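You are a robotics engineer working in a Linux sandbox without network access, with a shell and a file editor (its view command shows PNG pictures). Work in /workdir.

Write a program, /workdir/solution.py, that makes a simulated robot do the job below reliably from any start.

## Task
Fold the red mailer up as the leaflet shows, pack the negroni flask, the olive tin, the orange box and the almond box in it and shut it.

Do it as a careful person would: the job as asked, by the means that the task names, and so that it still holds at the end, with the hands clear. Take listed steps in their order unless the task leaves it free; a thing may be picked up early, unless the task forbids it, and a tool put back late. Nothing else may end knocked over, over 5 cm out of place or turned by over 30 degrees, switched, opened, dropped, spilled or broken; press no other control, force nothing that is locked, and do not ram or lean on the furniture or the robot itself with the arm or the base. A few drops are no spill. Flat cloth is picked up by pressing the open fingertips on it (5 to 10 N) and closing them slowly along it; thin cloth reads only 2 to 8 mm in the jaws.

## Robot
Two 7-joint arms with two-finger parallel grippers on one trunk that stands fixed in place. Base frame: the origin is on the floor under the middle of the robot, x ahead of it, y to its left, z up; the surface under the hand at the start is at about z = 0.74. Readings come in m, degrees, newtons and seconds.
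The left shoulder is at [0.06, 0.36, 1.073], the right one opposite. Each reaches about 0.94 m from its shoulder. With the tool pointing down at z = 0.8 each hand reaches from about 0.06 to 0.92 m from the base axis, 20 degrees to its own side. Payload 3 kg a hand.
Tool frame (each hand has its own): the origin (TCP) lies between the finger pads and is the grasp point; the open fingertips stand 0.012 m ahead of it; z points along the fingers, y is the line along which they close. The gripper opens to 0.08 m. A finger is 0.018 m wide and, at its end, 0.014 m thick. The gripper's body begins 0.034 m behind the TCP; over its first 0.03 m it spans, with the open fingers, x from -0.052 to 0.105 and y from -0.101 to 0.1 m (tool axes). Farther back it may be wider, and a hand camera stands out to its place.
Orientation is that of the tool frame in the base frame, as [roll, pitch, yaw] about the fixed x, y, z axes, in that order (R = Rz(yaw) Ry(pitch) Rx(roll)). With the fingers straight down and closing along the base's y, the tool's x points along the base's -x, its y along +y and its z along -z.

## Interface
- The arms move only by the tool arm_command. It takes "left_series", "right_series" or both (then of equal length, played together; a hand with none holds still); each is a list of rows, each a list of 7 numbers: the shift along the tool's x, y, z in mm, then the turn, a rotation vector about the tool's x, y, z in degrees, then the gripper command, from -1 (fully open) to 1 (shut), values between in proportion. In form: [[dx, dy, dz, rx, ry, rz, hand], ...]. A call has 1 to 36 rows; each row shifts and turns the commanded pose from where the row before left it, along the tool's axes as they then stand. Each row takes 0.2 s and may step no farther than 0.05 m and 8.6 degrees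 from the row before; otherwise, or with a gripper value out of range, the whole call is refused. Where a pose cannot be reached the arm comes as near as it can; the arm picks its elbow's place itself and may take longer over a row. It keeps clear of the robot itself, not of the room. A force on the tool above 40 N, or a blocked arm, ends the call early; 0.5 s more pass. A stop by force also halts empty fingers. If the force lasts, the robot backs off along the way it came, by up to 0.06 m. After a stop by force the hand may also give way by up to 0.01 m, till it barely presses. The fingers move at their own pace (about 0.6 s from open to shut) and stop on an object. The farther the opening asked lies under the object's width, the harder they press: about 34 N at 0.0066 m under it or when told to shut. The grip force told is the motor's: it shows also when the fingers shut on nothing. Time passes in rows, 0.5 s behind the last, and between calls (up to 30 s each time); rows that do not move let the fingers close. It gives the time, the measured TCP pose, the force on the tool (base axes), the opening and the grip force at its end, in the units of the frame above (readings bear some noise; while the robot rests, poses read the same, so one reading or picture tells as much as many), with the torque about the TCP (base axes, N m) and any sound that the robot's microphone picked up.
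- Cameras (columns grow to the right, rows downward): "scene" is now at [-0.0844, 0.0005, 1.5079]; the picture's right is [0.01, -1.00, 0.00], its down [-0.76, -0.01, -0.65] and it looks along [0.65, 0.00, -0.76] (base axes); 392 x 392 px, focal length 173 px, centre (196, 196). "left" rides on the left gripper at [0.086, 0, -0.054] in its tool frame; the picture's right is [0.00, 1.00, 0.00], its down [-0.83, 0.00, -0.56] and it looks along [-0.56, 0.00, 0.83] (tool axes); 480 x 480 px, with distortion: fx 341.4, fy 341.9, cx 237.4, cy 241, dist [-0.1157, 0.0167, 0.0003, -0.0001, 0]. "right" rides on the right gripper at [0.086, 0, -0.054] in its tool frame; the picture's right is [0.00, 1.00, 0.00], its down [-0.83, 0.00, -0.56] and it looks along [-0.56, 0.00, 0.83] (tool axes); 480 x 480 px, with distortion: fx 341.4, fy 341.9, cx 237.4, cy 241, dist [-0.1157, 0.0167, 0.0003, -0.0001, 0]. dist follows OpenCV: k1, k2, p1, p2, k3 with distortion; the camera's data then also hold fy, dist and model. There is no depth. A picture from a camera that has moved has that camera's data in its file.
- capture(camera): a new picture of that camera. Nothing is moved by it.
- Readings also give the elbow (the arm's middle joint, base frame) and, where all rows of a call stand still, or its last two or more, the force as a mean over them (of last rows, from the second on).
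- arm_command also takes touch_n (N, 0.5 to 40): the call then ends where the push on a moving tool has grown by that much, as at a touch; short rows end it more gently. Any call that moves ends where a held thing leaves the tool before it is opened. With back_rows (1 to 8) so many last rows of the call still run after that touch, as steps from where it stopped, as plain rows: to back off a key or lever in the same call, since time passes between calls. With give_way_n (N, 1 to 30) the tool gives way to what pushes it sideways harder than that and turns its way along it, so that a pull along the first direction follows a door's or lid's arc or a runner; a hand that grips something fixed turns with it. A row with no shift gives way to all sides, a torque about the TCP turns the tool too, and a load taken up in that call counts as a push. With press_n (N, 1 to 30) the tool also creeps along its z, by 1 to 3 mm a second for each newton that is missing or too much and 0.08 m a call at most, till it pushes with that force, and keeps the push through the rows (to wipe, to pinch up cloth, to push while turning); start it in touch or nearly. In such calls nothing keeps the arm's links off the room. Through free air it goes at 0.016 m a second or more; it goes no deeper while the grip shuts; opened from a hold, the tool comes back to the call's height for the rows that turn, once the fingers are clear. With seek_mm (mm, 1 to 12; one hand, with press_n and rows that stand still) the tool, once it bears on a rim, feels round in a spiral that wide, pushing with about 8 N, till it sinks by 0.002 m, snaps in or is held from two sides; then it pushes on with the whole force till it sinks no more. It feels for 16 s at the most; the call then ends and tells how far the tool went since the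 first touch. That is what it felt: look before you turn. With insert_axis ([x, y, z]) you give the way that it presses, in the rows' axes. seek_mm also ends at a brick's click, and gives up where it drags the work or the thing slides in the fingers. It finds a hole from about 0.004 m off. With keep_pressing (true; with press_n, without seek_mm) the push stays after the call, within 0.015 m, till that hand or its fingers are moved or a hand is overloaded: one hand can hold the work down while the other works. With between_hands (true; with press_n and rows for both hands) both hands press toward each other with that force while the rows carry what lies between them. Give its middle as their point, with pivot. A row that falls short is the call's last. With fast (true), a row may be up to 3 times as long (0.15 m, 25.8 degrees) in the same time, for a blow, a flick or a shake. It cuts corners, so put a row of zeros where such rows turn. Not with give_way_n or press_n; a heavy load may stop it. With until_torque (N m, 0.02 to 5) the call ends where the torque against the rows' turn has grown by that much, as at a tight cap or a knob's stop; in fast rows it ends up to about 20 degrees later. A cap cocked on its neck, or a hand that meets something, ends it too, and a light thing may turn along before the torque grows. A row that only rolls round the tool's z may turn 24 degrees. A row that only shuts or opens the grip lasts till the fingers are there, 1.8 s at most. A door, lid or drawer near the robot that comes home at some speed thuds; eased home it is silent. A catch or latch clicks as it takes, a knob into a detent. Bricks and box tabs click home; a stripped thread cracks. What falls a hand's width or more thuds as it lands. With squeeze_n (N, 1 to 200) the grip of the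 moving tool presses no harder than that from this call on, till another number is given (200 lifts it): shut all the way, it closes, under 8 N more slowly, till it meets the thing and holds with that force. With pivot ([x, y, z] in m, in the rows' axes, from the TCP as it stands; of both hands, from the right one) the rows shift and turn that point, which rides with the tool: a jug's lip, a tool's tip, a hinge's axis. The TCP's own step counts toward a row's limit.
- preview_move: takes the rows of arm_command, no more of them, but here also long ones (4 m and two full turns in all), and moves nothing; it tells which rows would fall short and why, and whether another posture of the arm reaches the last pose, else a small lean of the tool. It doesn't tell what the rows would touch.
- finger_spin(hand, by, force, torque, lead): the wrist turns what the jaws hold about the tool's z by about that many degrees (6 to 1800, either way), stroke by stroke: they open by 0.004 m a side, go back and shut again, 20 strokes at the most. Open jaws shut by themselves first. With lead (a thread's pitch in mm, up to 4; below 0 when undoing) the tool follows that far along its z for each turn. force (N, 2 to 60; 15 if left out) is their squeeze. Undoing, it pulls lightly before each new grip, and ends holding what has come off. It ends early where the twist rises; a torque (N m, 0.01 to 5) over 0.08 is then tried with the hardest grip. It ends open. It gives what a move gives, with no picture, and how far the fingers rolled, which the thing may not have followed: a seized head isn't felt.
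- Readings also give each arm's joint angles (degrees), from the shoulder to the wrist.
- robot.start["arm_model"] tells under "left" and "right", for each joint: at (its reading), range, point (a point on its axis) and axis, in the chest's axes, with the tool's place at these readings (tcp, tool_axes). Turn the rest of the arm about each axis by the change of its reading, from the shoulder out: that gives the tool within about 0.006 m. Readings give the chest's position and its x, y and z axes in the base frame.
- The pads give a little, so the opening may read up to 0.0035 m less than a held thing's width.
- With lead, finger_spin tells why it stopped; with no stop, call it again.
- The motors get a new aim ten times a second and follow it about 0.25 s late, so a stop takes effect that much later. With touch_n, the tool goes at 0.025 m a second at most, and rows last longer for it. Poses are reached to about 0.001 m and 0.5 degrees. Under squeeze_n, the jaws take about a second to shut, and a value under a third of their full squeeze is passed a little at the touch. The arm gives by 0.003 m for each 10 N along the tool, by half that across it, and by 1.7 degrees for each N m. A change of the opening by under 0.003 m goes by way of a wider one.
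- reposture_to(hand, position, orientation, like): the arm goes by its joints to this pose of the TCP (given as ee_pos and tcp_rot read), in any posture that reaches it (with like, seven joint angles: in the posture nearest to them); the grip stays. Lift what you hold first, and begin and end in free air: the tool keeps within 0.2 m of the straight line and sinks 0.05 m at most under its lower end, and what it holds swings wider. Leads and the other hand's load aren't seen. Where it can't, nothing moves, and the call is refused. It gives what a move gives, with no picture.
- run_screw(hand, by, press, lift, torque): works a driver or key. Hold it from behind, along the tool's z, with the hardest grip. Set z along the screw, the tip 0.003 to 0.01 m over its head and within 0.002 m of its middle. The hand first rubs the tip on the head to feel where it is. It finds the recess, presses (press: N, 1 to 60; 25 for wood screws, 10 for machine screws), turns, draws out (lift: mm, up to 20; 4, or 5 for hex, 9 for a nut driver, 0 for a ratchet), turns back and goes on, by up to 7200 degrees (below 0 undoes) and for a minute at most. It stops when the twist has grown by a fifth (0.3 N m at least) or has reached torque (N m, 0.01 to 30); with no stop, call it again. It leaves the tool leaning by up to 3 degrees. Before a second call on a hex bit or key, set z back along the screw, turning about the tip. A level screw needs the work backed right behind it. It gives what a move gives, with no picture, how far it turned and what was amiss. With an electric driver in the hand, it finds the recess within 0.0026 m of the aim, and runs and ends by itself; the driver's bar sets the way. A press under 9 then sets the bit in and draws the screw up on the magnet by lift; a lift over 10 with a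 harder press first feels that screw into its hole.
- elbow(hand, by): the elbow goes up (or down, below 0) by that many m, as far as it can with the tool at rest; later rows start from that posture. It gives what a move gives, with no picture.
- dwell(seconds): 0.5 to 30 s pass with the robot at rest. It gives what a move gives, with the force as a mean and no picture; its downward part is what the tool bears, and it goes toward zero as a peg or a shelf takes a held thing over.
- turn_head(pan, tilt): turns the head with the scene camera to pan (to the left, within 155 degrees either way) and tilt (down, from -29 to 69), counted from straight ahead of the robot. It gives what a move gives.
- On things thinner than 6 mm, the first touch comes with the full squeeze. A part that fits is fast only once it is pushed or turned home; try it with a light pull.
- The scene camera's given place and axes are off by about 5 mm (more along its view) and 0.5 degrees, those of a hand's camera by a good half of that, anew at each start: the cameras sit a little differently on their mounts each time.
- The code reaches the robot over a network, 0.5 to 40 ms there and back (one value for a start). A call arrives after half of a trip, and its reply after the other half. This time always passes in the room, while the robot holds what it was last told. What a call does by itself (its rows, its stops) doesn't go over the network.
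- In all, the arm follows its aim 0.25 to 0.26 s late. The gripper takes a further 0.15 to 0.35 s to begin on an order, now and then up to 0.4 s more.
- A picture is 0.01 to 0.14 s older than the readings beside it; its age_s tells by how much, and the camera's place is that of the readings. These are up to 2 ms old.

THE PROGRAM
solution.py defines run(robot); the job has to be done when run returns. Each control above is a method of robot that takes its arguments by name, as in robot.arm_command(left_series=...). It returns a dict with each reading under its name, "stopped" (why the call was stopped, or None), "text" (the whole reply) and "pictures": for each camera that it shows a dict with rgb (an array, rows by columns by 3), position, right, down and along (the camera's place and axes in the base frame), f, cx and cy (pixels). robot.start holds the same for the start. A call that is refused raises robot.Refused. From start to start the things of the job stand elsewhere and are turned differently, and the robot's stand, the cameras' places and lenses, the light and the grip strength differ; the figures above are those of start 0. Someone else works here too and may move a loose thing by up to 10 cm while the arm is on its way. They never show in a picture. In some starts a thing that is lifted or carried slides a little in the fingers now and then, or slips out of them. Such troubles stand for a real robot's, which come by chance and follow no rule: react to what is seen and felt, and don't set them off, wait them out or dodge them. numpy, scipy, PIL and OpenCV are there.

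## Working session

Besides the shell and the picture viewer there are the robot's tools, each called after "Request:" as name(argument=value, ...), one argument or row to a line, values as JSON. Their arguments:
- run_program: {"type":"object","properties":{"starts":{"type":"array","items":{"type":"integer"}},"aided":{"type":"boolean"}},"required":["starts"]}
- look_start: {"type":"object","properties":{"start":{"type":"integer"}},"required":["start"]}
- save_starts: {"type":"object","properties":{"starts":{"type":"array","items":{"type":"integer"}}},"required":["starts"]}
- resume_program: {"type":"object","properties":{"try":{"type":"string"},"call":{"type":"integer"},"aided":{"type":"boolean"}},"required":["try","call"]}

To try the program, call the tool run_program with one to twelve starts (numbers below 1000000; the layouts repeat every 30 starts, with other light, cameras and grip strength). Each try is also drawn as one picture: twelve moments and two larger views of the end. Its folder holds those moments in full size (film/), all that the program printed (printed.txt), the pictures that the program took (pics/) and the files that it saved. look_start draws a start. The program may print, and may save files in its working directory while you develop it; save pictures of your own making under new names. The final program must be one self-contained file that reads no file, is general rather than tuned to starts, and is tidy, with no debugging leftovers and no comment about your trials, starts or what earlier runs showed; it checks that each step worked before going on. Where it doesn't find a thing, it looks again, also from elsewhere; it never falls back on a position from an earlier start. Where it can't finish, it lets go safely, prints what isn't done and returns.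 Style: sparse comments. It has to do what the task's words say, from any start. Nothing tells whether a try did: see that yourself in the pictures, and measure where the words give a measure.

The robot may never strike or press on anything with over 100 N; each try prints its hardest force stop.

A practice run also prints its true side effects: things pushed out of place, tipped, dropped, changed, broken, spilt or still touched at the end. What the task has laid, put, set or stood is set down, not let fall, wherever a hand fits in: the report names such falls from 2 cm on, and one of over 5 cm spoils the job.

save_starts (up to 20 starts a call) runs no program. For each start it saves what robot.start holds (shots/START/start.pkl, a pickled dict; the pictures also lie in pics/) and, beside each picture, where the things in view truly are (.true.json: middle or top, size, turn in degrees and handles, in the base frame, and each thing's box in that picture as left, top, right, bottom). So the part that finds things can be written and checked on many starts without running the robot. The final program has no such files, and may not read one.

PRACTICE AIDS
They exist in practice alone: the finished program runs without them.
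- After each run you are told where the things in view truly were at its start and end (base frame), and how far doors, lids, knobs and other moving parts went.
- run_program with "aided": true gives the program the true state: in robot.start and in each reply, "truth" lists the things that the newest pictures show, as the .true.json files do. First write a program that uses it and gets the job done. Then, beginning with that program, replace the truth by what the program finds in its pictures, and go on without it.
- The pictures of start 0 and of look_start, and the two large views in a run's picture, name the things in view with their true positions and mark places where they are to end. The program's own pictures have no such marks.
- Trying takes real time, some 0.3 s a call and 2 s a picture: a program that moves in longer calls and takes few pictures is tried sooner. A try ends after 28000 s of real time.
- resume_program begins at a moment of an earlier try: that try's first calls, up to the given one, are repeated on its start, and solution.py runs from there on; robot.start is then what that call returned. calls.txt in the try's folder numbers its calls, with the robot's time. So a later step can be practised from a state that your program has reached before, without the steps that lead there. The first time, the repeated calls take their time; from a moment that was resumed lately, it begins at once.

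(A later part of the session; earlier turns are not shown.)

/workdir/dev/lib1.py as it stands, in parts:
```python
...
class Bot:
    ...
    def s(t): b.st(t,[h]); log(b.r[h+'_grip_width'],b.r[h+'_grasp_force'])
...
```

Request:
run_program(
  starts=[11,0,8,26,3,17],
  aided=true,
)

```text
start 11: the program ran to its end; ended at 622 s after 369 calls; force stops 0; side effects: none; picture: runs/076_start11/film.png
truly, at the start (base frame, m): red mailer middle [0.482, -0.016, 0.741], turned -97.0 degrees; negroni flask middle [0.531, 0.361, 0.749], turned -60.0 degrees; red mailer inside top [0.486, -0.017, 0.743], turned -97.0 degrees; olive tin middle [0.663, 0.245, 0.749], turned -61.0 degrees; orange box middle [0.517, -0.364, 0.749], turned -146.0 degrees; almond box middle [0.693, -0.383, 0.75], turned -96.0 degrees; red mailer right back ear middle [0.554, -0.147, 0.741], turned to 0.0 degrees (shut 90.0, open 0.0); red mailer right lid wing middle [0.645, -0.145, 0.741], turned to 0.0 degrees (shut 90.0, open 0.0); red mailer left inner wall middle [0.505, 0.175, 0.741], turned to 0.0 degrees (shut 90.0, open 0.0); red mailer left wall top middle [0.501, 0.143, 0.741], turned to 0.0 degrees (shut 90.0, open 0.0); red mailer right inner wall middle [0.459, -0.208, 0.741], turned to 0.0 degrees (shut 90.0, open 0.0); red mailer right wall top middle [0.463, -0.176, 0.741], turned to 0.0 degrees (shut 90.0, open 0.0); red mailer left back ear middle [0.583, 0.093, 0.741], turned to 0.0 degrees (shut 90.0, open 0.0); red mailer right outer wall middle [0.467, -0.144, 0.741], turned to -0.0 degrees (shut 90.0, open 0.0); red mailer left outer wall middle [0.497, 0.111, 0.741], turned to -0.0 degrees (shut 90.0, open 0.0); red mailer left lid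 wing middle [0.67, 0.07, 0.741], turned to 0.0 degrees (shut 90.0, open 0.0)
truly, at the end (base frame, m): red mailer left wall top middle [0.614, 0.093, 0.801], turned to 88.7 degrees (shut 90.0, open 0.0); red mailer right wall top middle [0.609, -0.097, 0.801], turned to 78.2 degrees (shut 90.0, open 0.0); red mailer left lid wing middle [0.614, 0.084, 0.776], turned to 92.8 degrees (shut 90.0, open 0.0); red mailer right lid wing middle [0.609, -0.088, 0.776], turned to 92.8 degrees (shut 90.0, open 0.0); red mailer left outer wall middle [0.614, 0.096, 0.771], turned to 89.5 degrees (shut 90.0, open 0.0); red mailer left inner wall middle [0.614, 0.089, 0.772], turned to 90.6 degrees (shut 90.0, open 0.0); red mailer right inner wall middle [0.609, -0.093, 0.773], turned to 101.0 degrees (shut 90.0, open 0.0); red mailer right outer wall middle [0.609, -0.1, 0.771], turned to 89.7 degrees (shut 90.0, open 0.0); red mailer lid middle [0.612, -0.002, 0.798], turned to 91.0 degrees (shut 90.0, open 0.0); red mailer front wall middle [0.552, 0.0, 0.771], turned to 89.1 degrees (shut 90.0, open 0.0); red mailer tuck flap middle [0.555, 0.0, 0.77], turned to 88.5 degrees (shut 90.0, open 0.0); red mailer back wall middle [0.67, -0.004, 0.771], turned to 91.3 degrees (shut 90.0, open 0.0); leaflet middle [0.886, -0.032, 0.873], turned -94.0 degrees
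truly, parts that move: red mailer right back ear turns from 90 (shut) to 0 (open) degrees: 0 at the start, -18.2 to 141 on the way, 89.5 at the end; red mailer right lid wing turns from 90 (shut) to 0 (open) degrees: 0 at the start, -0.1 to 172 on the way, 92.8 at the end; red mailer left inner wall turns from 90 (shut) to 0 (open) degrees: 0 at the start, -1.6 to 108.1 on the way, 90.6 at the end; red mailer left wall top turns from 90 (shut) to 0 (open) degrees: 0 at the start, -1.6 to 98.3 on the way, 88.7 at the end; red mailer right inner wall turns from 90 (shut) to 0 (open) degrees: 0 at the start, -0.6 to 111.2 on the way, 101 at the end; red mailer right wall top turns from 90 (shut) to 0 (open) degrees: 0 at the start, -0.8 to 79.9 on the way, 78.2 at the end; red mailer left back ear turns from 90 (shut) to 0 (open) degrees: 0 at the start, -41.9 to 151.1 on the way, 89.5 at the end; red mailer right outer wall turns from 90 (shut) to 0 (open) degrees: -0 at the start, -1.9 to 90.5 on the way, 89.7 at the end

start 0: the program ran to its end; ended at 361 s after 226 calls; force stops 0; side effects: none; picture: runs/076_start0/film.png
truly, at the start (base frame, m): red mailer middle [0.696, -0.077, 0.741], turned 114.0 degrees; negroni flask middle [0.589, 0.377, 0.749], turned -108.0 degrees; red mailer inside top [0.692, -0.078, 0.743], turned 114.0 degrees; olive tin middle [0.703, 0.253, 0.749], turned 22.0 degrees; orange box middle [0.607, -0.485, 0.749], turned 102.0 degrees; almond box middle [0.62, -0.364, 0.75], turned 73.0 degrees; red mailer left lid wing middle [0.579, -0.248, 0.741], turned to 0.0 degrees (shut 90.0, open 0.0); red mailer left back ear middle [0.666, -0.223, 0.741], turned to 0.0 degrees (shut 90.0, open 0.0); red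 mailer lid middle [0.536, -0.149, 0.741], turned to -0.0 degrees (shut 90.0, open 0.0); red mailer right inner wall middle [0.617, 0.099, 0.741], turned to 0.0 degrees (shut 90.0, open 0.0); red mailer tuck flap middle [0.46, -0.183, 0.741], turned to -0.0 degrees (shut 90.0, open 0.0); red mailer right wall top middle [0.63, 0.07, 0.741], turned to 0.0 degrees (shut 90.0, open 0.0); red mailer back wall middle [0.615, -0.113, 0.741], turned to -0.0 degrees (shut 90.0, open 0.0); red mailer right back ear middle [0.567, -0.002, 0.741], turned to 0.0 degrees (shut 90.0, open 0.0); red mailer left wall top middle [0.762, -0.224, 0.741], turned to 0.0 degrees (shut 90.0, open 0.0); red mailer left outer wall middle [0.748, -0.194, 0.741], turned to -0.0 degrees (shut 90.0, open 0.0)
truly, at the end (base frame, m): red mailer middle [0.619, 0.004, 0.741], turned -96.0 degrees; negroni flask middle [0.537, 0.455, 0.749], turned 0.0 degrees; red mailer inside top [0.623, 0.003, 0.743], turned -96.0 degrees; olive tin middle [0.668, 0.455, 0.749], turned 0.0 degrees; orange box middle [0.607, -0.485, 0.749], turned 102.0 degrees; almond box middle [0.711, -0.454, 0.75], turned 0.0 degrees; red mailer right lid wing middle [0.678, -0.112, 0.859], turned to -0.5 degrees (shut 90.0, open 0.0); red mailer right inner wall middle [0.608, -0.104, 0.805], turned to 68.1 degrees (shut 90.0, open 0.0); red mailer tuck flap middle [0.694, -0.004, 0.94], turned to 0.6 degrees (shut 90.0, open 0.0); red mailer lid middle [0.689, -0.004, 0.857], turned to 2.6 degrees (shut 90.0, open 0.0); red mailer right wall top middle [0.605, -0.131, 0.791], turned to 40.0 degrees (shut 90.0, open 0.0); red mailer right front ear middle [0.57, -0.091, 0.774], turned to 80.1 degrees (shut 90.0, open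 0.0); red mailer right back ear middle [0.645, -0.098, 0.773], turned to 81.4 degrees (shut 90.0, open 0.0); red mailer right outer wall middle [0.607, -0.113, 0.765], turned to 51.1 degrees (shut 90.0, open 0.0); red mailer left lid wing middle [0.7, 0.105, 0.859], turned to 1.1 degrees (shut 90.0, open 0.0); red mailer front wall middle [0.555, 0.01, 0.77], turned to 79.3 degrees (shut 90.0, open 0.0)
truly, parts that move: red mailer left lid wing turns from 90 (shut) to 0 (open) degrees: 0 at the start, -9.1 to 4.6 on the way, 1.1 at the end; red mailer left back ear turns from 90 (shut) to 0 (open) degrees: 0 at the start, -39.7 to 0.2 on the way, -13.1 at the end; red mailer lid turns from 90 (shut) to 0 (open) degrees: -0 at the start, -0.6 to 12.8 on the way, 2.6 at the end; red mailer right inner wall turns from 90 (shut) to 0 (open) degrees: 0 at the start, -0.6 to 118.8 on the way, 68.1 at the end; red mailer tuck flap turns from 90 (shut) to 0 (open) degrees: -0 at the start, -0 to 3.4 on the way, 0.6 at the end; red mailer right wall top turns from 90 (shut) to 0 (open) degrees: 0 at the start, -0.8 to 71.2 on the way, 40 at the end; red mailer back wall turns from 90 (shut) to 0 (open) degrees: -0 at the start, -0.2 to 152.3 on the way, 83.2 at the end; red mailer right back ear turns from 90 (shut) to 0 (open) degrees: 0 at the start, -39.7 to 140.8 on the way, 81.4 at the end
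FAILED fold the right side the tabs don't click into their slots

start 8: the program ran to its end; ended at 241 s after 160 calls; force stops 0; side effects: none; picture: runs/076_start8/film.png
truly, at the start (base frame, m): red mailer middle [0.597, -0.049, 0.741], turned -116.0 degrees; negroni flask middle [0.632, 0.28, 0.749], turned 123.0 degrees; red mailer inside top [0.6, -0.051, 0.743], turned -116.0 degrees; olive tin middle [0.889, 0.238, 0.749], turned -144.0 degrees; orange box middle [0.804, -0.325, 0.749], turned 145.0 degrees; almond box middle [0.596, -0.473, 0.75], turned 112.0 degrees; red mailer left front ear middle [0.573, 0.098, 0.741], turned to -0.0 degrees (shut 90.0, open 0.0); red mailer right inner wall middle [0.511, -0.222, 0.741], turned to 0.0 degrees (shut 90.0, open 0.0); red mailer left wall top middle [0.669, 0.095, 0.741], turned to 0.0 degrees (shut 90.0, open 0.0); red mailer left outer wall middle [0.654, 0.066, 0.741], turned to -0.0 degrees (shut 90.0, open 0.0); red mailer front wall middle [0.518, -0.01, 0.741], turned to 0.0 degrees (shut 90.0, open 0.0); red mailer left inner wall middle [0.683, 0.124, 0.741], turned to 0.0 degrees (shut 90.0, open 0.0); red mailer right wall top middle [0.525, -0.193, 0.741], turned to 0.0 degrees (shut 90.0, open 0.0); red mailer right outer wall middle [0.54, -0.164, 0.741], turned to -0.0 degrees (shut 90.0, open 0.0); red mailer right front ear middle [0.465, -0.119, 0.741], turned to -0.0 degrees (shut 90.0, open 0.0); red mailer right back ear middle [0.621, -0.196, 0.741], turned to 0.0 degrees (shut 90.0, open 0.0)
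truly, at the end (base frame, m): red mailer middle [0.548, 0.142, 0.741], turned -171.0 degrees; negroni flask middle [0.559, 0.455, 0.749], turned 180.0 degrees; red mailer inside top [0.548, 0.138, 0.743], turned -171.0 degrees; orange box middle [0.694, -0.454, 0.749], turned 180.0 degrees; almond box middle [0.596, -0.473, 0.75], turned 112.0 degrees; red mailer left lid wing middle [0.663, 0.106, 0.858], turned to -2.5 degrees (shut 90.0, open 0.0); red mailer left wall top middle [0.707, 0.165, 0.742], turned to 1.1 degrees (shut 90.0, open 0.0); red mailer left inner wall middle [0.739, 0.17, 0.742], turned to 0.5 degrees (shut 90.0, open 0.0); red mailer left back ear middle [0.677, 0.093, 0.769], turned to -13.4 degrees (shut 90.0, open 0.0); red mailer left outer wall middle [0.674, 0.161, 0.742], turned to 0.0 degrees (shut 90.0, open 0.0); red mailer left front ear middle [0.656, 0.229, 0.768], turned to -10.8 degrees (shut 90.0, open 0.0); red mailer lid middle [0.555, 0.09, 0.856], turned to 17.1 degrees (shut 90.0, open 0.0); red mailer back wall middle [0.557, 0.081, 0.771], turned to 85.1 degrees (shut 90.0, open 0.0); red mailer tuck flap middle [0.553, 0.108, 0.938], turned to 0.5 degrees (shut 90.0, open 0.0); red mailer front wall middle [0.538, 0.207, 0.77], turned to 76.5 degrees (shut 90.0, open 0.0); red mailer right lid wing middle [0.448, 0.074, 0.858], turned to 0.2 degrees (shut 90.0, open 0.0)
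truly, parts that move: red mailer left front ear turns from 90 (shut) to 0 (open) degrees: -0 at the start, -27.9 to 0.1 on the way, -10.8 at the end; red mailer right inner wall turns from 90 (shut) to 0 (open) degrees: 0 at the start, 0 to 0 on the way, -0 at the end; red mailer left wall top turns from 90 (shut) to 0 (open) degrees: 0 at the start, 0 to 2.8 on the way, 1.1 at the end; red mailer left outer wall turns from 90 (shut) to 0 (open) degrees: -0 at the start, -1.2 to 0.9 on the way, 0 at the end; red mailer front wall turns from 90 (shut) to 0 (open) degrees: 0 at the start, 0 to 146.7 on the way, 76.5 at the end; red mailer left inner wall turns from 90 (shut) to 0 (open) degrees: 0 at the start, 0 to 0.5 on the way, 0.5 at the end; red mailer right wall top turns from 90 (shut) to 0 (open) degrees: 0 at the start, 0 to 0.4 on the way, 0.4 at the end; red mailer right outer wall turns from 90 (shut) to 0 (open) degrees: -0 at the start, -0.5 to -0 on the way, -0.5 at the end
FAILED fold the back wall the left hand fell short of its aim
The left hand could not back off: the left hand fell short of its aim

start 26: the program ran to its end; ended at 133 s after 82 calls; force stops 0; side effects: none; picture: runs/076_start26/film.png
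truly, at the start (base frame, m): red mailer middle [0.697, -0.198, 0.741], turned 81.0 degrees; negroni flask middle [0.844, 0.192, 0.749], turned -172.0 degrees; red mailer inside top [0.693, -0.197, 0.743], turned 81.0 degrees; olive tin middle [0.609, 0.154, 0.749], turned -106.0 degrees; orange box middle [0.611, -0.526, 0.749], turned 22.0 degrees; almond box middle [0.534, -0.394, 0.75], turned -119.0 degrees; red mailer right inner wall middle [0.727, -0.007, 0.741], turned to 0.0 degrees (shut 90.0, open 0.0); red mailer right wall top middle [0.722, -0.039, 0.741], turned to 0.0 degrees (shut 90.0, open 0.0); red mailer right back ear middle [0.63, -0.065, 0.741], turned to 0.0 degrees (shut 90.0, open 0.0); red mailer right outer wall middle [0.717, -0.071, 0.741], turned to -0.0 degrees (shut 90.0, open 0.0); red mailer left lid wing middle [0.505, -0.277, 0.741], turned to 0.0 degrees (shut 90.0, open 0.0); red mailer right lid wing middle [0.539, -0.063, 0.741], turned to 0.0 degrees (shut 90.0, open 0.0); red mailer right front ear middle [0.802, -0.092, 0.741], turned to -0.0 degrees (shut 90.0, open 0.0); red mailer left back ear middle [0.592, -0.304, 0.741], turned to 0.0 degrees (shut 90.0, open 0.0); red mailer tuck flap middle [0.441, -0.157, 0.741], turned to -0.0 degrees (shut 90.0, open 0.0); red mailer lid middle [0.523, -0.17, 0.741], turned to -0.0 degrees (shut 90.0, open 0.0)
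truly, at the end (base frame, m): red mailer middle [0.694, 0.033, 0.741], turned 126.0 degrees; red mailer inside top [0.691, 0.031, 0.743], turned 126.0 degrees; olive tin middle [0.676, 0.456, 0.749], turned 0.0 degrees; orange box middle [0.611, -0.526, 0.749], turned 22.0 degrees; almond box middle [0.787, -0.455, 0.75], turned 180.0 degrees; red mailer front wall middle [0.765, 0.085, 0.742], turned to 0.1 degrees (shut 90.0, open 0.0); red mailer left front ear middle [0.836, -0.013, 0.742], turned to 0.1 degrees (shut 90.0, open 0.0); red mailer lid middle [0.552, -0.07, 0.742], turned to 0.0 degrees (shut 90.0, open 0.0); red mailer left lid wing middle [0.615, -0.158, 0.742], turned to 0.0 degrees (shut 90.0, open 0.0); red mailer tuck flap middle [0.484, -0.118, 0.742], turned to -0.0 degrees (shut 90.0, open 0.0); red mailer left outer wall middle [0.769, -0.07, 0.742], turned to 0.0 degrees (shut 90.0, open 0.0); red mailer right front ear middle [0.693, 0.183, 0.742], turned to 0.0 degrees (shut 90.0, open 0.0); red mailer back wall middle [0.622, -0.019, 0.741], turned to -0.0 degrees (shut 90.0, open 0.0); red mailer left back ear middle [0.694, -0.116, 0.742], turned to 0.1 degrees (shut 90.0, open 0.0); red mailer left wall top middle [0.788, -0.097, 0.742], turned to 0.4 degrees (shut 90.0, open 0.0); red mailer right outer wall middle [0.619, 0.137, 0.741], turned to -0.0 degrees (shut 90.0, open 0.0)
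truly, parts that move: red mailer right inner wall turns from 90 (shut) to 0 (open) degrees: 0 at the start, 0 to 0 on the way, -0 at the end; red mailer right wall top turns from 90 (shut) to 0 (open) degrees: 0 at the start, 0 to 0.5 on the way, 0.5 at the end; red mailer right back ear turns from 90 (shut) to 0 (open) degrees: 0 at the start, 0 to 0 on the way, 0 at the end; red mailer right outer wall turns from 90 (shut) to 0 (open) degrees: -0 at the start, -0 to -0 on the way, -0 at the end; red mailer left lid wing turns from 90 (shut) to 0 (open) degrees: 0 at the start, 0 to 0 on the way, 0 at the end; red mailer right lid wing turns from 90 (shut) to 0 (open) degrees: 0 at the start, 0 to 0.1 on the way, 0.1 at the end; red mailer right front ear turns from 90 (shut) to 0 (open) degrees: -0 at the start, -0 to -0 on the way, 0 at the end; red mailer left back ear turns from 90 (shut) to 0 (open) degrees: 0 at the start, 0 to 0.1 on the way, 0.1 at the end
FAILED bring the blank to the table's edge the left hand fell short of its aim
The left hand could not back off: the left hand fell short of its aim

start 3: the program ran to its end; ended at 650 s after 385 calls; force stops 0; side effects: none; picture: runs/076_start3/film.png
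truly, at the start (base frame, m): red mailer middle [0.534, -0.081, 0.741], turned -38.0 degrees; negroni flask middle [0.605, 0.351, 0.749], turned -92.0 degrees; red mailer inside top [0.537, -0.078, 0.743], turned -38.0 degrees; olive tin middle [0.516, 0.182, 0.749], turned 35.0 degrees; orange box middle [0.685, -0.347, 0.749], turned 180.0 degrees; almond box middle [0.45, -0.316, 0.75], turned 88.0 degrees; red mailer left lid wing middle [0.557, 0.125, 0.741], turned to 0.0 degrees (shut 90.0, open 0.0); red mailer tuck flap middle [0.693, 0.123, 0.741], turned to -0.0 degrees (shut 90.0, open 0.0); red mailer left back ear middle [0.492, 0.062, 0.741], turned to 0.0 degrees (shut 90.0, open 0.0); red mailer lid middle [0.642, 0.057, 0.741], turned to -0.0 degrees (shut 90.0, open 0.0); red mailer front wall middle [0.48, -0.151, 0.741], turned to 0.0 degrees (shut 90.0, open 0.0); red mailer right front ear middle [0.576, -0.224, 0.741], turned to -0.0 degrees (shut 90.0, open 0.0); red mailer back wall middle [0.589, -0.011, 0.741], turned to -0.0 degrees (shut 90.0, open 0.0); red mailer left wall top middle [0.407, 0.018, 0.741], turned to 0.0 degrees (shut 90.0, open 0.0); red mailer left inner wall middle [0.382, 0.038, 0.741], turned to 0.0 degrees (shut 90.0, open 0.0); red mailer left outer wall middle [0.433, -0.002, 0.741], turned to -0.0 degrees (shut 90.0, open 0.0)
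truly, at the end (base frame, m): red mailer right wall top middle [0.606, -0.095, 0.801], turned to 82.2 degrees (shut 90.0, open 0.0); red mailer left wall top middle [0.616, 0.095, 0.801], turned to 81.0 degrees (shut 90.0, open 0.0); red mailer right lid wing middle [0.607, -0.086, 0.776], turned to 93.1 degrees (shut 90.0, open 0.0); red mailer right outer wall middle [0.606, -0.098, 0.771], turned to 89.6 degrees (shut 90.0, open 0.0); red mailer right inner wall middle [0.606, -0.091, 0.772], turned to 97.0 degrees (shut 90.0, open 0.0); red mailer left lid wing middle [0.617, 0.086, 0.776], turned to 93.1 degrees (shut 90.0, open 0.0); red mailer left outer wall middle [0.616, 0.099, 0.771], turned to 89.6 degrees (shut 90.0, open 0.0); red mailer left inner wall middle [0.616, 0.091, 0.773], turned to 98.2 degrees (shut 90.0, open 0.0); red mailer lid middle [0.612, 0.0, 0.798], turned to 91.9 degrees (shut 90.0, open 0.0); red mailer front wall middle [0.551, 0.003, 0.771], turned to 88.5 degrees (shut 90.0, open 0.0); red mailer tuck flap middle [0.555, 0.003, 0.77], turned to 87.6 degrees (shut 90.0, open 0.0); red mailer back wall middle [0.67, -0.003, 0.771], turned to 90.4 degrees (shut 90.0, open 0.0); leaflet middle [0.938, -0.018, 0.873], turned -83.0 degrees
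truly, parts that move: red mailer left lid wing turns from 90 (shut) to 0 (open) degrees: 0 at the start, -8.4 to 172 on the way, 93.1 at the end; red mailer tuck flap turns from 90 (shut) to 0 (open) degrees: -0 at the start, -0 to 112.1 on the way, 87.6 at the end; red mailer left back ear turns from 90 (shut) to 0 (open) degrees: 0 at the start, -41.6 to 149.3 on the way, 89.5 at the end; red mailer lid turns from 90 (shut) to 0 (open) degrees: -0 at the start, -4.2 to 91.9 on the way, 91.9 at the end; red mailer front wall turns from 90 (shut) to 0 (open) degrees: 0 at the start, 0 to 146.7 on the way, 88.5 at the end; red mailer right front ear turns from 90 (shut) to 0 (open) degrees: -0 at the start, -27.9 to 151 on the way, 89.5 at the end; red mailer back wall turns from 90 (shut) to 0 (open) degrees: -0 at the start, -0.2 to 152.8 on the way, 90.4 at the end; red mailer left wall top turns from 90 (shut) to 0 (open) degrees: 0 at the start, -1.4 to 98.3 on the way, 81 at the end

start 17: the program ran to its end; ended at 493 s after 291 calls; force stops 0; side effects: none; picture: runs/076_start17/film.png
truly, at the start (base frame, m): red mailer middle [0.614, -0.158, 0.741], turned -89.0 degrees; negroni flask middle [0.583, 0.148, 0.749], turned 19.0 degrees; red mailer inside top [0.618, -0.158, 0.743], turned -89.0 degrees; olive tin middle [0.763, 0.081, 0.749], turned 68.0 degrees; orange box middle [0.796, -0.448, 0.749], turned -156.0 degrees; almond box middle [0.692, -0.44, 0.75], turned 15.0 degrees; red mailer left inner wall middle [0.61, 0.035, 0.741], turned to 0.0 degrees (shut 90.0, open 0.0); red mailer left wall top middle [0.611, 0.003, 0.741], turned to 0.0 degrees (shut 90.0, open 0.0); red mailer right front ear middle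 [0.53, -0.281, 0.741], turned to -0.0 degrees (shut 90.0, open 0.0); red mailer left front ear middle [0.525, -0.039, 0.741], turned to -0.0 degrees (shut 90.0, open 0.0); red mailer left outer wall middle [0.612, -0.03, 0.741], turned to -0.0 degrees (shut 90.0, open 0.0); red mailer right wall top middle [0.618, -0.319, 0.741], turned to 0.0 degrees (shut 90.0, open 0.0); red mailer right inner wall middle [0.618, -0.351, 0.741], turned to 0.0 degrees (shut 90.0, open 0.0); red mailer right outer wall middle [0.617, -0.286, 0.741], turned to -0.0 degrees (shut 90.0, open 0.0); red mailer left back ear middle [0.699, -0.035, 0.741], turned to 0.0 degrees (shut 90.0, open 0.0); red mailer front wall middle [0.526, -0.16, 0.741], turned to 0.0 degrees (shut 90.0, open 0.0)
truly, at the end (base frame, m): red mailer middle [0.623, 0.001, 0.741], turned -90.0 degrees; negroni flask middle [0.623, 0.036, 0.752], turned 0.0 degrees; red mailer inside top [0.627, 0.002, 0.743], turned -90.0 degrees; olive tin middle [0.631, 0.037, 0.771], turned 179.0 degrees; orange box middle [0.629, -0.031, 0.752], turned -180.0 degrees; almond box middle [0.632, -0.034, 0.771], turned 0.0 degrees; red mailer left lid wing middle [0.681, 0.11, 0.859], turned to 1.3 degrees (shut 90.0, open 0.0); red mailer tuck flap middle [0.677, 0.002, 0.941], turned to 0.6 degrees (shut 90.0, open 0.0); red mailer left wall top middle [0.623, 0.097, 0.801], turned to 88.6 degrees (shut 90.0, open 0.0); red mailer lid middle [0.682, 0.002, 0.858], turned to 7.5 degrees (shut 90.0, open 0.0); red mailer left outer wall middle [0.623, 0.1, 0.771], turned to 89.5 degrees (shut 90.0, open 0.0); red mailer left inner wall middle [0.623, 0.093, 0.772], turned to 90.7 degrees (shut 90.0, open 0.0); red mailer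 right lid wing middle [0.682, -0.107, 0.859], turned to 1.3 degrees (shut 90.0, open 0.0); red mailer back wall middle [0.684, 0.002, 0.771], turned to 86.2 degrees (shut 90.0, open 0.0); red mailer front wall middle [0.564, 0.001, 0.771], turned to 89.0 degrees (shut 90.0, open 0.0); red mailer right wall top middle [0.623, -0.094, 0.801], turned to 82.7 degrees (shut 90.0, open 0.0)
truly, parts that move: red mailer left inner wall turns from 90 (shut) to 0 (open) degrees: 0 at the start, -1.5 to 108.8 on the way, 90.7 at the end; red mailer left wall top turns from 90 (shut) to 0 (open) degrees: 0 at the start, -1.4 to 98.5 on the way, 88.6 at the end; red mailer right front ear turns from 90 (shut) to 0 (open) degrees: -0 at the start, -23.4 to 148 on the way, 89.5 at the end; red mailer left front ear turns from 90 (shut) to 0 (open) degrees: -0 at the start, -23.4 to 151.6 on the way, 89.5 at the end; red mailer left outer wall turns from 90 (shut) to 0 (open) degrees: -0 at the start, -2.3 to 90.4 on the way, 89.5 at the end; red mailer right wall top turns from 90 (shut) to 0 (open) degrees: 0 at the start, -0.4 to 82.9 on the way, 82.7 at the end; red mailer right inner wall turns from 90 (shut) to 0 (open) degrees: 0 at the start, -0.3 to 114.2 on the way, 96.5 at the end; red mailer right outer wall turns from 90 (shut) to 0 (open) degrees: -0 at the start, -2 to 90.5 on the way, 89.5 at the end
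FAILED fold the lid's tuck flap and wings the right hand fell short of its aim
The right hand could not back off: the right hand fell short of its aim
```

```bash
cd /workdir; for d in runs/076*; do echo $d; grep -h "^==" $d/trace.txt | tail -2; done
```

```text
runs/076_start0
== STEP 5 fold the right side call 162 real 357s robot 237s
== FAILED the tabs don't click into their slots
runs/076_start11
== STEP 9 shut the lid call 348 real 903s robot 581s
== DONE call 369 real 958s robot 622s
runs/076_start17
== STEP 8 fold the lid's tuck flap and wings call 282 real 726s robot 475s
== FAILED the right hand fell short of its aim
runs/076_start26
== STEP 2 bring the blank to the table's edge call 57 real 118s robot 86s
== FAILED the left hand fell short of its aim
runs/076_start3
== STEP 9 shut the lid call 364 real 958s robot 608s
== DONE call 385 real 1017s robot 650s
runs/076_start8
== STEP 4 fold the back wall call 124 real 268s robot 186s
== FAILED the left hand fell short of its aim
```

```bash
cd /workdir && dev/tr 076_start0 168 222 | grep -v "hold_flat\|ease_off\|look_at_blank\|^==" | cut -c1-200
```

```text
# runs/076_start0
168 take_hold:1051 R[-3 419 239]F[1 0 0]w0 box[-1 0 1]-0t0 
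169 carry:992 L[-66 -59 29]F[0 1 0]w3 box[-1 0 2]-0t1 
170 carry:993 L[-56 66 31]F[-1 0 0]w3 box[-115 131 2]+90t2 bw=77 
171 carry:998 L[-64 -61 29]F[1 0 0]w3 box[0 -2 1]-0t1 
172 take_hold:1057 L[-65 -61 27]F[-2 -2 7]w3 box[-1 -2 1]-0t0 
173 take_hold:1058 L[-65 -60 27]F[0 -1 7]w3 R[139 -68 213]F[0 0 0]w0 box[-1 -1 1]-0t0 
 FIT 174 q=0.93 err[-0.5 -1.4]+0.9 {'back': 79} 
175 fold_ears:1067 L[-64 -61 27]F[1 0 8]w3 R[226 -1 90]F[0 0 0]w80 box[-1 -1 1]+1t0 
176 fold_ears:1069 L[-64 -61 27]F[1 0 6]w3 R[139 -41 29]F[0 1 0]w80 box[-1 -1 1]+1t0 rbe=-17 
177 fold_ears:1070 L[-64 -61 27]F[0 0 6]w3 R[110 -5 26]F[1 0 0]w26 box[-2 0 1]+1t0 rfe=76 
178 fold_ears:1072 L[-64 -61 27]F[0 0 7]w2 R[164 -4 27]F[-1 -1 0]w30 box[-1 0 0]+1t0 rfe=37 
179 fold_ears:1069 L[-64 -61 27]F[2 0 6]w2 R[140 48 27]F[1 0 0]w80 box[-1 -1 1]+1t0 
180 fold_ears:1070 L[-64 -61 27]F[-1 0 5]w2 R[115 16 29]F[1 0 1]w26 box[-2 0 1]+1t0 rbe=65 
181 fold_ears:1072 L[-64 -61 27]F[0 -1 7]w2 R[164 11 26]F[0 -1 0]w30 box[-1 -1 0]+1t0 rbe=31 
182 fold_ears:1073 L[-64 -61 27]F[2 1 6]w2 R[136 6 27]F[0 0 1]w70 box[-1 -1 1]+1t0 rfe=41 
183 fold_ears:1074 L[-65 -61 27]F[-1 0 7]w2 R[90 1 27]F[3 0 1]w40 box[-3 0 1]+1t0 rbe=105 rfe=112 
184 fold_ears:1075 L[-65 -61 27]F[-2 0 9]w2 R[68 1 27]F[1 0 0]w54 box[-3 0 0]+1t0 rbe=141 rfe=152 
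185 fold_ears:1076 L[-65 -61 27]F[-2 -1 7]w2 R[164 -1 27]F[0 0 0]w40 box[-2 0 1]+1t0 rbe=73 rfe=80 
186 raise_side:1092 L[-67 -66 46]F[0 0 -1]w2 R[247 2 15]F[0 0 1]w0 box[-2 -3 20]+1t8 fw=76 
187 raise_side:1094 R[204 -2 13]F[0 -1 0]w0 box[-2 -2 20]+1t8 
188 raise_side:1095 L[-63 -65 27]F[-1 -1 3]w2 box[0 -2 1]+1t0 fw=83 riw=5 row=10 rwt=6 
189 raise_side:1096 L[-63 -66 27]F[0 0 4]w3 R[158 -10 73]F[1 0 0]w0 box[1 -3 3]-0t2 rbe=77 rfe=84 row=56 
190 raise_side:1097 L[-62 -62 27]F[0 -1 0]w3 box[1 -2 1]+1t0 fw=90 rfe=87 
191 raise_side:1098 R[110 -10 92]F[1 1 0]w0 box[1 -2 1]+1t0 rbe=89 row=87 
192 roll_inner_wall:1109 R[90 -10 95]F[3 1 0]w0 box[0 -1 1]+1t1 rbe=92 rfe=90 riw=12 row=90 rwt=16 
193 roll_inner_wall:1110 R[110 -6 77]F[1 -1 2]w54 box[0 -1 0]+1t0 rwt=29 
194 roll_inner_wall:1111 R[79 -5 49]F[0 0 3]w50 box[-1 -1 0]+1t0 rbe=98 riw=57 rwt=51 
195 roll_inner_wall:1114 L[-63 -62 29]F[-2 0 -2]w3 R[79 -5 49]F[1 0 4]w50 box[-1 0 2]+1t1 
196 roll_inner_wall:1115 L[-63 -62 31]F[0 0 -1]w40 box[0 0 0]+1t0 fw=82 rbe=95 rwt=54 
197 roll_inner_wall:1117 L[-123 133 125]F[0 0 0]w0 box[0 0 0]+1t0 lbe=-13 rbe=90 row=87 
198 roll_inner_wall:1119 L[-119 74 128]F[0 0 0]w0 box[0 -1 0]+1t0 bw=88 rwt=56 
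199 roll_inner_wall:1120 R[91 -5 25]F[-1 0 2]w24 box[2 1 0]-0t0 riw=100 rwt=60 
200 seat_tabs:1134 R[95 -4 25]F[-3 0 5]w9 box[-1 1 1]-0t0 riw=119 row=90 
201 seat_tabs:1134 R[95 -4 25]F[-1 0 6]w9 box[-1 1 1]-0t0 
202 seat_tabs:1134 R[96 -3 18]F[2 -5 24]w10 box[0 2 1]-0t0 riw=114 rwt=66 
203 seat_tabs:1134 R[94 -3 17]F[2 -4 28]w14 box[0 2 0]-0t0 riw=104 rwt=70 
204 seat_tabs:1137 R[96 -5 19]F[0 0 0]w12 box[1 0 1]-0t0 riw=110 rwt=67 STOP stopped in row 5 (right hand): the held thing left the tool; the commanded pose is now the
205 seat_tabs:1137 R[94 -4 22]F[1 0 0]w12 box[1 1 2]-0t1 
206 seat_tabs:1134 R[96 -6 22]F[-1 1 -1]w9 box[1 0 3]-0t0 riw=114 
207 seat_tabs:1134 R[96 -6 22]F[0 0 -1]w9 box[1 0 3]-0t1 
208 seat_tabs:1134 R[95 -3 18]F[4 -7 23]w10 box[0 2 1]-0t0 bw=91 riw=109 rwt=71 
209 seat_tabs:1134 R[94 -2 18]F[1 -5 25]w12 box[-1 2 0]-0t0 
210 seat_tabs:1137 R[94 -5 23]F[0 1 0]w12 box[1 0 3]-0t1 rwt=65 
211 seat_tabs:1134 R[96 -5 21]F[0 1 -1]w9 box[0 1 2]-0t0 riw=115 
212 seat_tabs:1134 R[96 -5 22]F[1 0 0]w9 box[1 0 3]-0t1 
213 seat_tabs:1134 R[94 -2 18]F[4 -6 24]w10 box[-1 3 1]-0t0 riw=109 rwt=71 
214 seat_tabs:1134 R[93 -2 17]F[3 -3 25]w17 box[-1 3 0]-0t0 riw=101 
215 seat_tabs:1137 R[95 -4 22]F[0 0 0]w12 box[1 1 2]-0t1 riw=111 rwt=66 
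216 roll_inner_wall:1122 R[95 -4 22]F[0 0 0]w12 box[1 1 2]-0t1 
217 roll_inner_wall:1123 R[95 -4 23]F[0 0 0]w40 box[11 0 0]+1t0 bw=88 riw=93 row=88 rwt=54 
218 roll_inner_wall:1124 L[-121 75 129]F[-3 1 1]w0 R[96 -7 83]F[3 0 -1]w40 box[24 -6 30]-1t11 bw=91 riw=81 row=90 rwt=45 
219 roll_inner_wall:1125 L[-200 112 128]F[0 0 0]w0 box[-4 9 0]-5t0 bw=83 rbe=81 rfe=80 riw=68 row=51 rwt=40 
```

```bash
cd /workdir && f() { dev/tr 076_start$1 $2 | grep -v "^== STEP"| cut -c1-260; awk -v a=$2 '$1>=a' runs/076_start$1/joints.txt; }; f 8 146; f 26 66; f 17 280
```

```text
# runs/076_start8
146 fold_back:1027 L[-152 -21 8]F[5 -1 17]w30 R[-39 237 114]F[0 2 0]w0 box[-4 -9 5]+1t1 lwt=3 l=12 tf=3 
147 fold_back:1028 L[-152 -21 8]F[5 -1 17]w30 R[-40 34 41]F[0 2 3]w0 box[-4 -9 0]+1t0 bw=120 l=15 
148 fold_back:1029 L[-152 -22 8]F[1 -2 16]w30 R[-39 21 35]F[3 6 6]w0 box[-4 -13 0]-1t0 bw=135 llw=-15 l=6 tf=0 
149 fold_back:1030 L[-152 -22 8]F[0 -3 15]w30 R[-40 13 25]F[9 6 27]w0 box[-4 -13 0]-1t0 bw=151 fw=77 lbe=-34 llw=-2 rbe=-34 
150 fold_back:1031 L[-152 -22 8]F[3 -3 17]w30 R[-39 122 162]F[0 0 0]w0 box[-4 -13 1]-1t0 bw=129 lbe=-14 l=17 
151 ease_off:942<fold_back:1032 L[-152 -22 11]F[1 1 1]w30 box[-3 -14 0]+0t0 bw=126 
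152 ease_off:943<fold_back:1032 L[-151 -22 32]F[0 1 1]w30 box[-4 -21 0]+7t0 bw=112 
153 fold_back:1033 L[-169 -37 92]F[-1 1 0]w30 R[-40 148 205]F[0 -1 1]w0 box[-5 -23 0]+9t0 bw=85 left hand out of reach, approached as far as the arm can: row 3 (row 3: the arm is stretched; short by 0.019 m and 0.0 degrees) 
== FAILED the left hand fell short of its aim
157 let_go:1277 L[712 155 93]F[0 0 0]w50 box[548 142 0]-171t0 
158 let_go:1279 L[713 156 96]F[0 0 0]w50 box[548 142 0]-171t0 left hand out of reach, approached as far as the arm can: row 2 (row 2: the arm is stretched; short by 0.007 m and 0.0 degrees) 
159 let_go:1277 R[583 -28 205]F[0 0 0]w20 box[548 142 0]-171t0 
160 let_go:1279 R[582 -77 283]F[0 0 0]w20 box[548 142 0]-171t0 
146 216s [  10   76   14   42   -4   94 -162] [ -41   42   57  127   47   28 -127]
147 220s [  10   76   14   41   -4   94 -162] [ 19  45  21 105  27  19 -82]
148 221s [  10   76   14   42   -4   94 -162] [ 37  45   3  97  14  31 -62]
149 226s [  10   76   14   41   -4   94 -162] [ 37  48   4  96  14  29 -62]
150 229s [  10   76   14   41   -4   94 -162] [ -29   41   60  122   48   22 -116]
151 230s [  10   75   14   41   -4   95 -162] [ -29   41   60  122   48   22 -116]
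152 231s [  10   72   14   45   -4   95 -161] [ -29   41   60  122   48   22 -116]
153 232s [  11   78   13   24   -4  109 -162] [-14  21  44 122  29  31 -87]
157 234s [  11   78   13   24   -4  109 -162] [-15  21  44 122  29  31 -87]
158 235s [  11   76   12   27   -3  108 -163] [-15  21  44 122  29  31 -87]
159 236s [  11   76   12   27   -3  108 -163] [-15  21  44 122  29  31 -87]
160 240s [  11   76   12   27   -3  108 -163] [-22   8  46 122  35  45 -91]
# runs/076_start26
66 look_at_blank:869 L[578 141 216]F[0 1 0]w0 R[577 -187 215]F[1 1 0]w0 box[694 33 0]+126t0 
69 look_at_blank:869 L[673 143 214]F[0 -1 0]w0 R[673 -188 215]F[0 0 0]w0 box[694 33 0]+126t0 
72 look_at_blank:869 L[625 142 216]F[0 -1 0]w0 R[625 -188 214]F[0 0 0]w0 box[694 33 0]+126t0 
 FIT 74 q=0.80 err[-0.9 -1.6]+0.0 {} 
 FIT 74 q=0.97 err[-0.8 -0.8]+0.2 {} [-0.6 1.7 4.6 0.6 -0.2 -0.4 -0.6 -2.3 10.4 0. 0.5 -0.2]
75 slide:900 L[766 59 75]F[0 0 -1]w0 R[578 -98 36]F[0 0 0]w0 box[694 33 0]+126t0 left hand out of reach, approached as far as the arm can: row 8 (row 8: the arm is stretched; short by 0.025 m and 6.0 degrees) 
== FAILED the left hand fell short of its aim
79 let_go:1277 L[766 59 75]F[0 0 0]w20 box[694 33 0]+126t0 
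80 let_go:1279 L[767 61 89]F[0 0 -1]w20 box[694 33 0]+126t0 left hand out of reach, approached as far as the arm can: row 4 (row 4: the arm is stretched; short by 0.006 m and 0.0 degrees) 
81 let_go:1277 R[578 -98 36]F[0 0 0]w20 box[694 33 0]+126t0 
82 let_go:1279 R[571 -116 124]F[0 0 0]w20 box[694 33 0]+126t0 
66 111s [ 46  10 -24 123   5  48   4] [ 22   7  -4 126   0  47   3]
69 115s [  26   24   -8  102    4   55 -148] [   8   22    9  105   -4   53 -147]
72 118s [ 36  17 -16 113   6  51 -72] [ 16  14   1 117   0  49 -73]
75 124s [  23   77   -3   27    7   86 -118] [ 23  31   4 125  23  16 -31]
79 126s [  23   77   -3   27    7   86 -118] [ 23  31   4 125  23  16 -31]
80 127s [  23   78   -3   25    7   88 -118] [ 23  31   4 125  23  16 -31]
81 128s [  23   78   -3   25    7   88 -118] [ 23  31   4 125  23  16 -31]
82 133s [  23   77   -3   26    7   88 -118] [ 24  18   1 130  19  25 -28]
# runs/076_start17
 FIT 281 q=0.87 err[0.8 -1.5]+0.0 {'back': 93} 
283 fold_tuck:1206 L[-221 57 130]F[0 0 0]w40 box[1 -1 0]+0t0 
284 fold_tuck:1207 L[-110 56 130]F[1 1 0]w40 R[-60 109 252]F[0 0 -2]w52 box[1 -1 0]+0t0 right hand out of reach, approached as far as the arm can: row 10 (row 10: the arm is stretched; short by 0.007 m and 0.0 degrees) 
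== FAILED the right hand fell short of its aim
288 let_go:1277 L[681 112 131]F[0 0 1]w60 box[623 1 0]-90t0 
289 let_go:1279 L[682 199 153]F[0 0 0]w60 box[623 1 0]-90t0 
290 let_go:1277 R[733 62 253]F[0 0 0]w72 box[623 1 0]-90t0 
291 let_go:1279 R[731 61 263]F[1 -1 0]w72 box[623 1 0]-90t0 right hand out of reach, approached as far as the arm can: row 3 (row 3: the arm is stretched; short by 0.005 m and 0.0 degrees) 
283 481s [ -8  42   3 101  75  80  38] [ 34   7 -10 127   6  43 -50]
284 484s [ -1  42   8 101  82  71  38] [ 34  68  -7  21   7  91 -59]
288 486s [ -1  42   8 101  82  71  38] [ 34  68  -7  21   7  91 -59]
289 490s [ -7  39   4 102  76  78  39] [ 34  68  -7  21   7  91 -59]
290 492s [ -7  39   4 102  76  78  39] [ 34  68  -7  21   7  91 -59]
291 493s [ -7  39   4 102  76  78  39] [ 34  64  -7  25   7  90 -59]
```

```bash
cd /workdir && cat > dev/sides.py <<'E'
import sys,glob,re
for d in sorted(glob.glob('/workdir/runs/'+sys.argv[1]+'*')):
    st={}; out=''
    for l in open(d+'/trace.txt'):
        st.update({k:v for k,v in re.findall(r' (\w+)=(-?\d+)',l) if 'FIT' not in l})
        if l.startswith('== STEP 5'): s='r'; out+='\n R '
        if l.startswith('== STEP 6'): s='l'; out+='\n L '
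        m=re.match(r'\d+ (roll_inner_wall|seat_tabs)',l)
        if m:
            h=re.search(s.upper()+r'\[(-?\d+) (-?\d+) (-?\d+)\]F\[(-?\d+) (-?\d+) (-?\d+)\]',l); b=re.search(r'box\[(-?\d+) (-?\d+)',l)
            t=f"{st.get(s+'wt')}/{st.get(s+'iw')}"
            if (h and t!=last) or 'click' in l: out+=f"{t}"+(f"({abs(int(h[1])-int(b[1]))},{h[3]},F{h[6]})" if h else '')+('* ' if 'click' in l else ' ')
            last=t
        else: last=''
    print(d[-11:],out)
E
python3 dev/sides.py 07[56]; sed -n '/^def rollover/,/^def seat/p' dev/lib1.py | tail -22
```

```text
/075_start0 
075_start11 
 R 17/13(88,94,F1) 27/13(111,78,F3) 48/60(77,49,F4) 78/81(89,25,F0) 69/111(95,25,F9) 80/100(96,17,F23)* 
 L 17/13(89,94,F-1) 28/13(109,78,F3) 95/9(78,48,F1) 98/61(88,25,F1) 77/103(95,25,F7) 80/100(95,25,F7)* 
/076_start0 
 R 16/12(90,95,F0) 29/12(110,77,F2) 51/57(80,49,F3) 60/100(89,25,F2) 60/119(96,25,F5) 66/114(96,18,F24) 70/104(94,17,F28) 67/110(95,19,F0) 67/114(95,22,F-1) 71/109(95,18,F23) 65/109(93,23,F0) 65/115(96,21,F-1) 71/109(95,18,F24) 71/101(94,17,F25) 66/111(94,22,F0) 54/93(84,23,F0) 45/81(72,83,F-1) 
076_start11 
 R 14/12(91,95,F0) 25/12(113,78,F3) 49/59(79,49,F3) 77/82(90,25,F1) 69/111(96,24,F7) 80/100(96,17,F26)* 
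 L 18/13(87,95,F0) 29/13(109,79,F3) 95/9(77,48,F1) 98/60(88,25,F2) 72/108(95,25,F7) 79/101(95,24,F6) 89/91(94,16,F21)* 
076_start17 
 R 16/13(88,95,F1) 28/13(109,77,F3) 61/49(77,48,F2) 67/92(88,26,F2) 67/114(94,24,F4) 76/104(94,17,F25) 82/97(93,16,F23)* 
 L 15/12(91,95,F0) 26/12(112,78,F4) 95/9(79,47,F2) 98/59(88,25,F2) 90/73(90,25,F6) 71/109(95,21,F-1) 89/91(96,16,F20)* 
076_start26 
/076_start3 
 R 14/12(93,94,F1) 24/12(114,78,F4) 47/62(81,49,F4) 66/94(90,24,F2) 66/112(96,23,F6) 74/106(96,17,F26) 83/97(94,16,F25)* 
 L 16/13(90,94,F1) 26/13(113,78,F3) 97/9(77,46,F2) 97/62(88,23,F3) 75/106(95,25,F7) 81/100(95,24,F7)* 
/076_start8 
    b.go(h,S(200,60,100),S(175,135,125),S(122,135,125)); b.go(h,S(122,100,130),S(122,62,130),S(122,80,130),S(122,100,130),step=9); b.go(h,S(190,100,130),S(230,0,90))
def heard(b): return [l for l in b.r['text'].split('\n') if l.startswith('heard')]
def rollover(b,m):
    h,o=('right','left') if m>0 else ('left','right'); N=[(None,),(None,)]
    Q=lambda f: peg(m,90,f,45,np.interp(f,[0,60],[40,25]),270)
    b.go(h,*[Q(t) for t in arc(0,30,6)])
    b.go(h,nip(m,92,88,28,0),nip(m,86,88,25,54),*N,step=5)
    b.go(h,nip(m,68,78,20,54),nip(m,54,64,18,54),nip(m,53,52,10,50),step=6); b.cap(h); b.st('110')
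    b.rel(o,[0,0,4],step=4); b.go(o,(None,None,G(40)),*N); p,R=b.tip(o,True)
    S=lambda X,Y,z: sidep(-m,X,Y,z,58,0)
    b.go(o,(p-R[:,2]*60,),((-220*m,-50,130),tool(270,30,mir(m,180)),1),S(190,60,125),S(175,135,125),S(122,135,125)); b.go(o,S(122,100,128),S(122,73,128),step=9); b.cap('scene'); b.st('held')
    b.go(h,nip(m,58,39,5,44),nip(m,68,29,0,33),nip(m,77,25,0,24),step=4); b.st('165')
    for k in range(3):
        b.go(h,((95*m,-5,25),None,1),*N,*N,*N,step=2,squeeze_n=8); b.st('shut'); log(b.r[h+'_grip_width'],b.r[h+'_grasp_force'])
        b.go(h,((95*m,-5,7),),*N,step=2); b.st('press')
        if heard(b): break
        b.go(h,(None,None,G(12)),*N); b.go(h,((95*m,-5,6),),*N); b.st('press2')
        if heard(b): break
        b.go(h,((95*m,-5,25),),step=4)
    b.go(h,((95*m,-5,25),),step=4,squeeze_n=200); b.go(h,(None,None,G(40)),*N); b.go(h,((95*m,-5,85),)); b.cap(h); b.st('up')
    b.go(o,S(122,110,128),S(200,110,128),step=15)
def seat(b,m):
```

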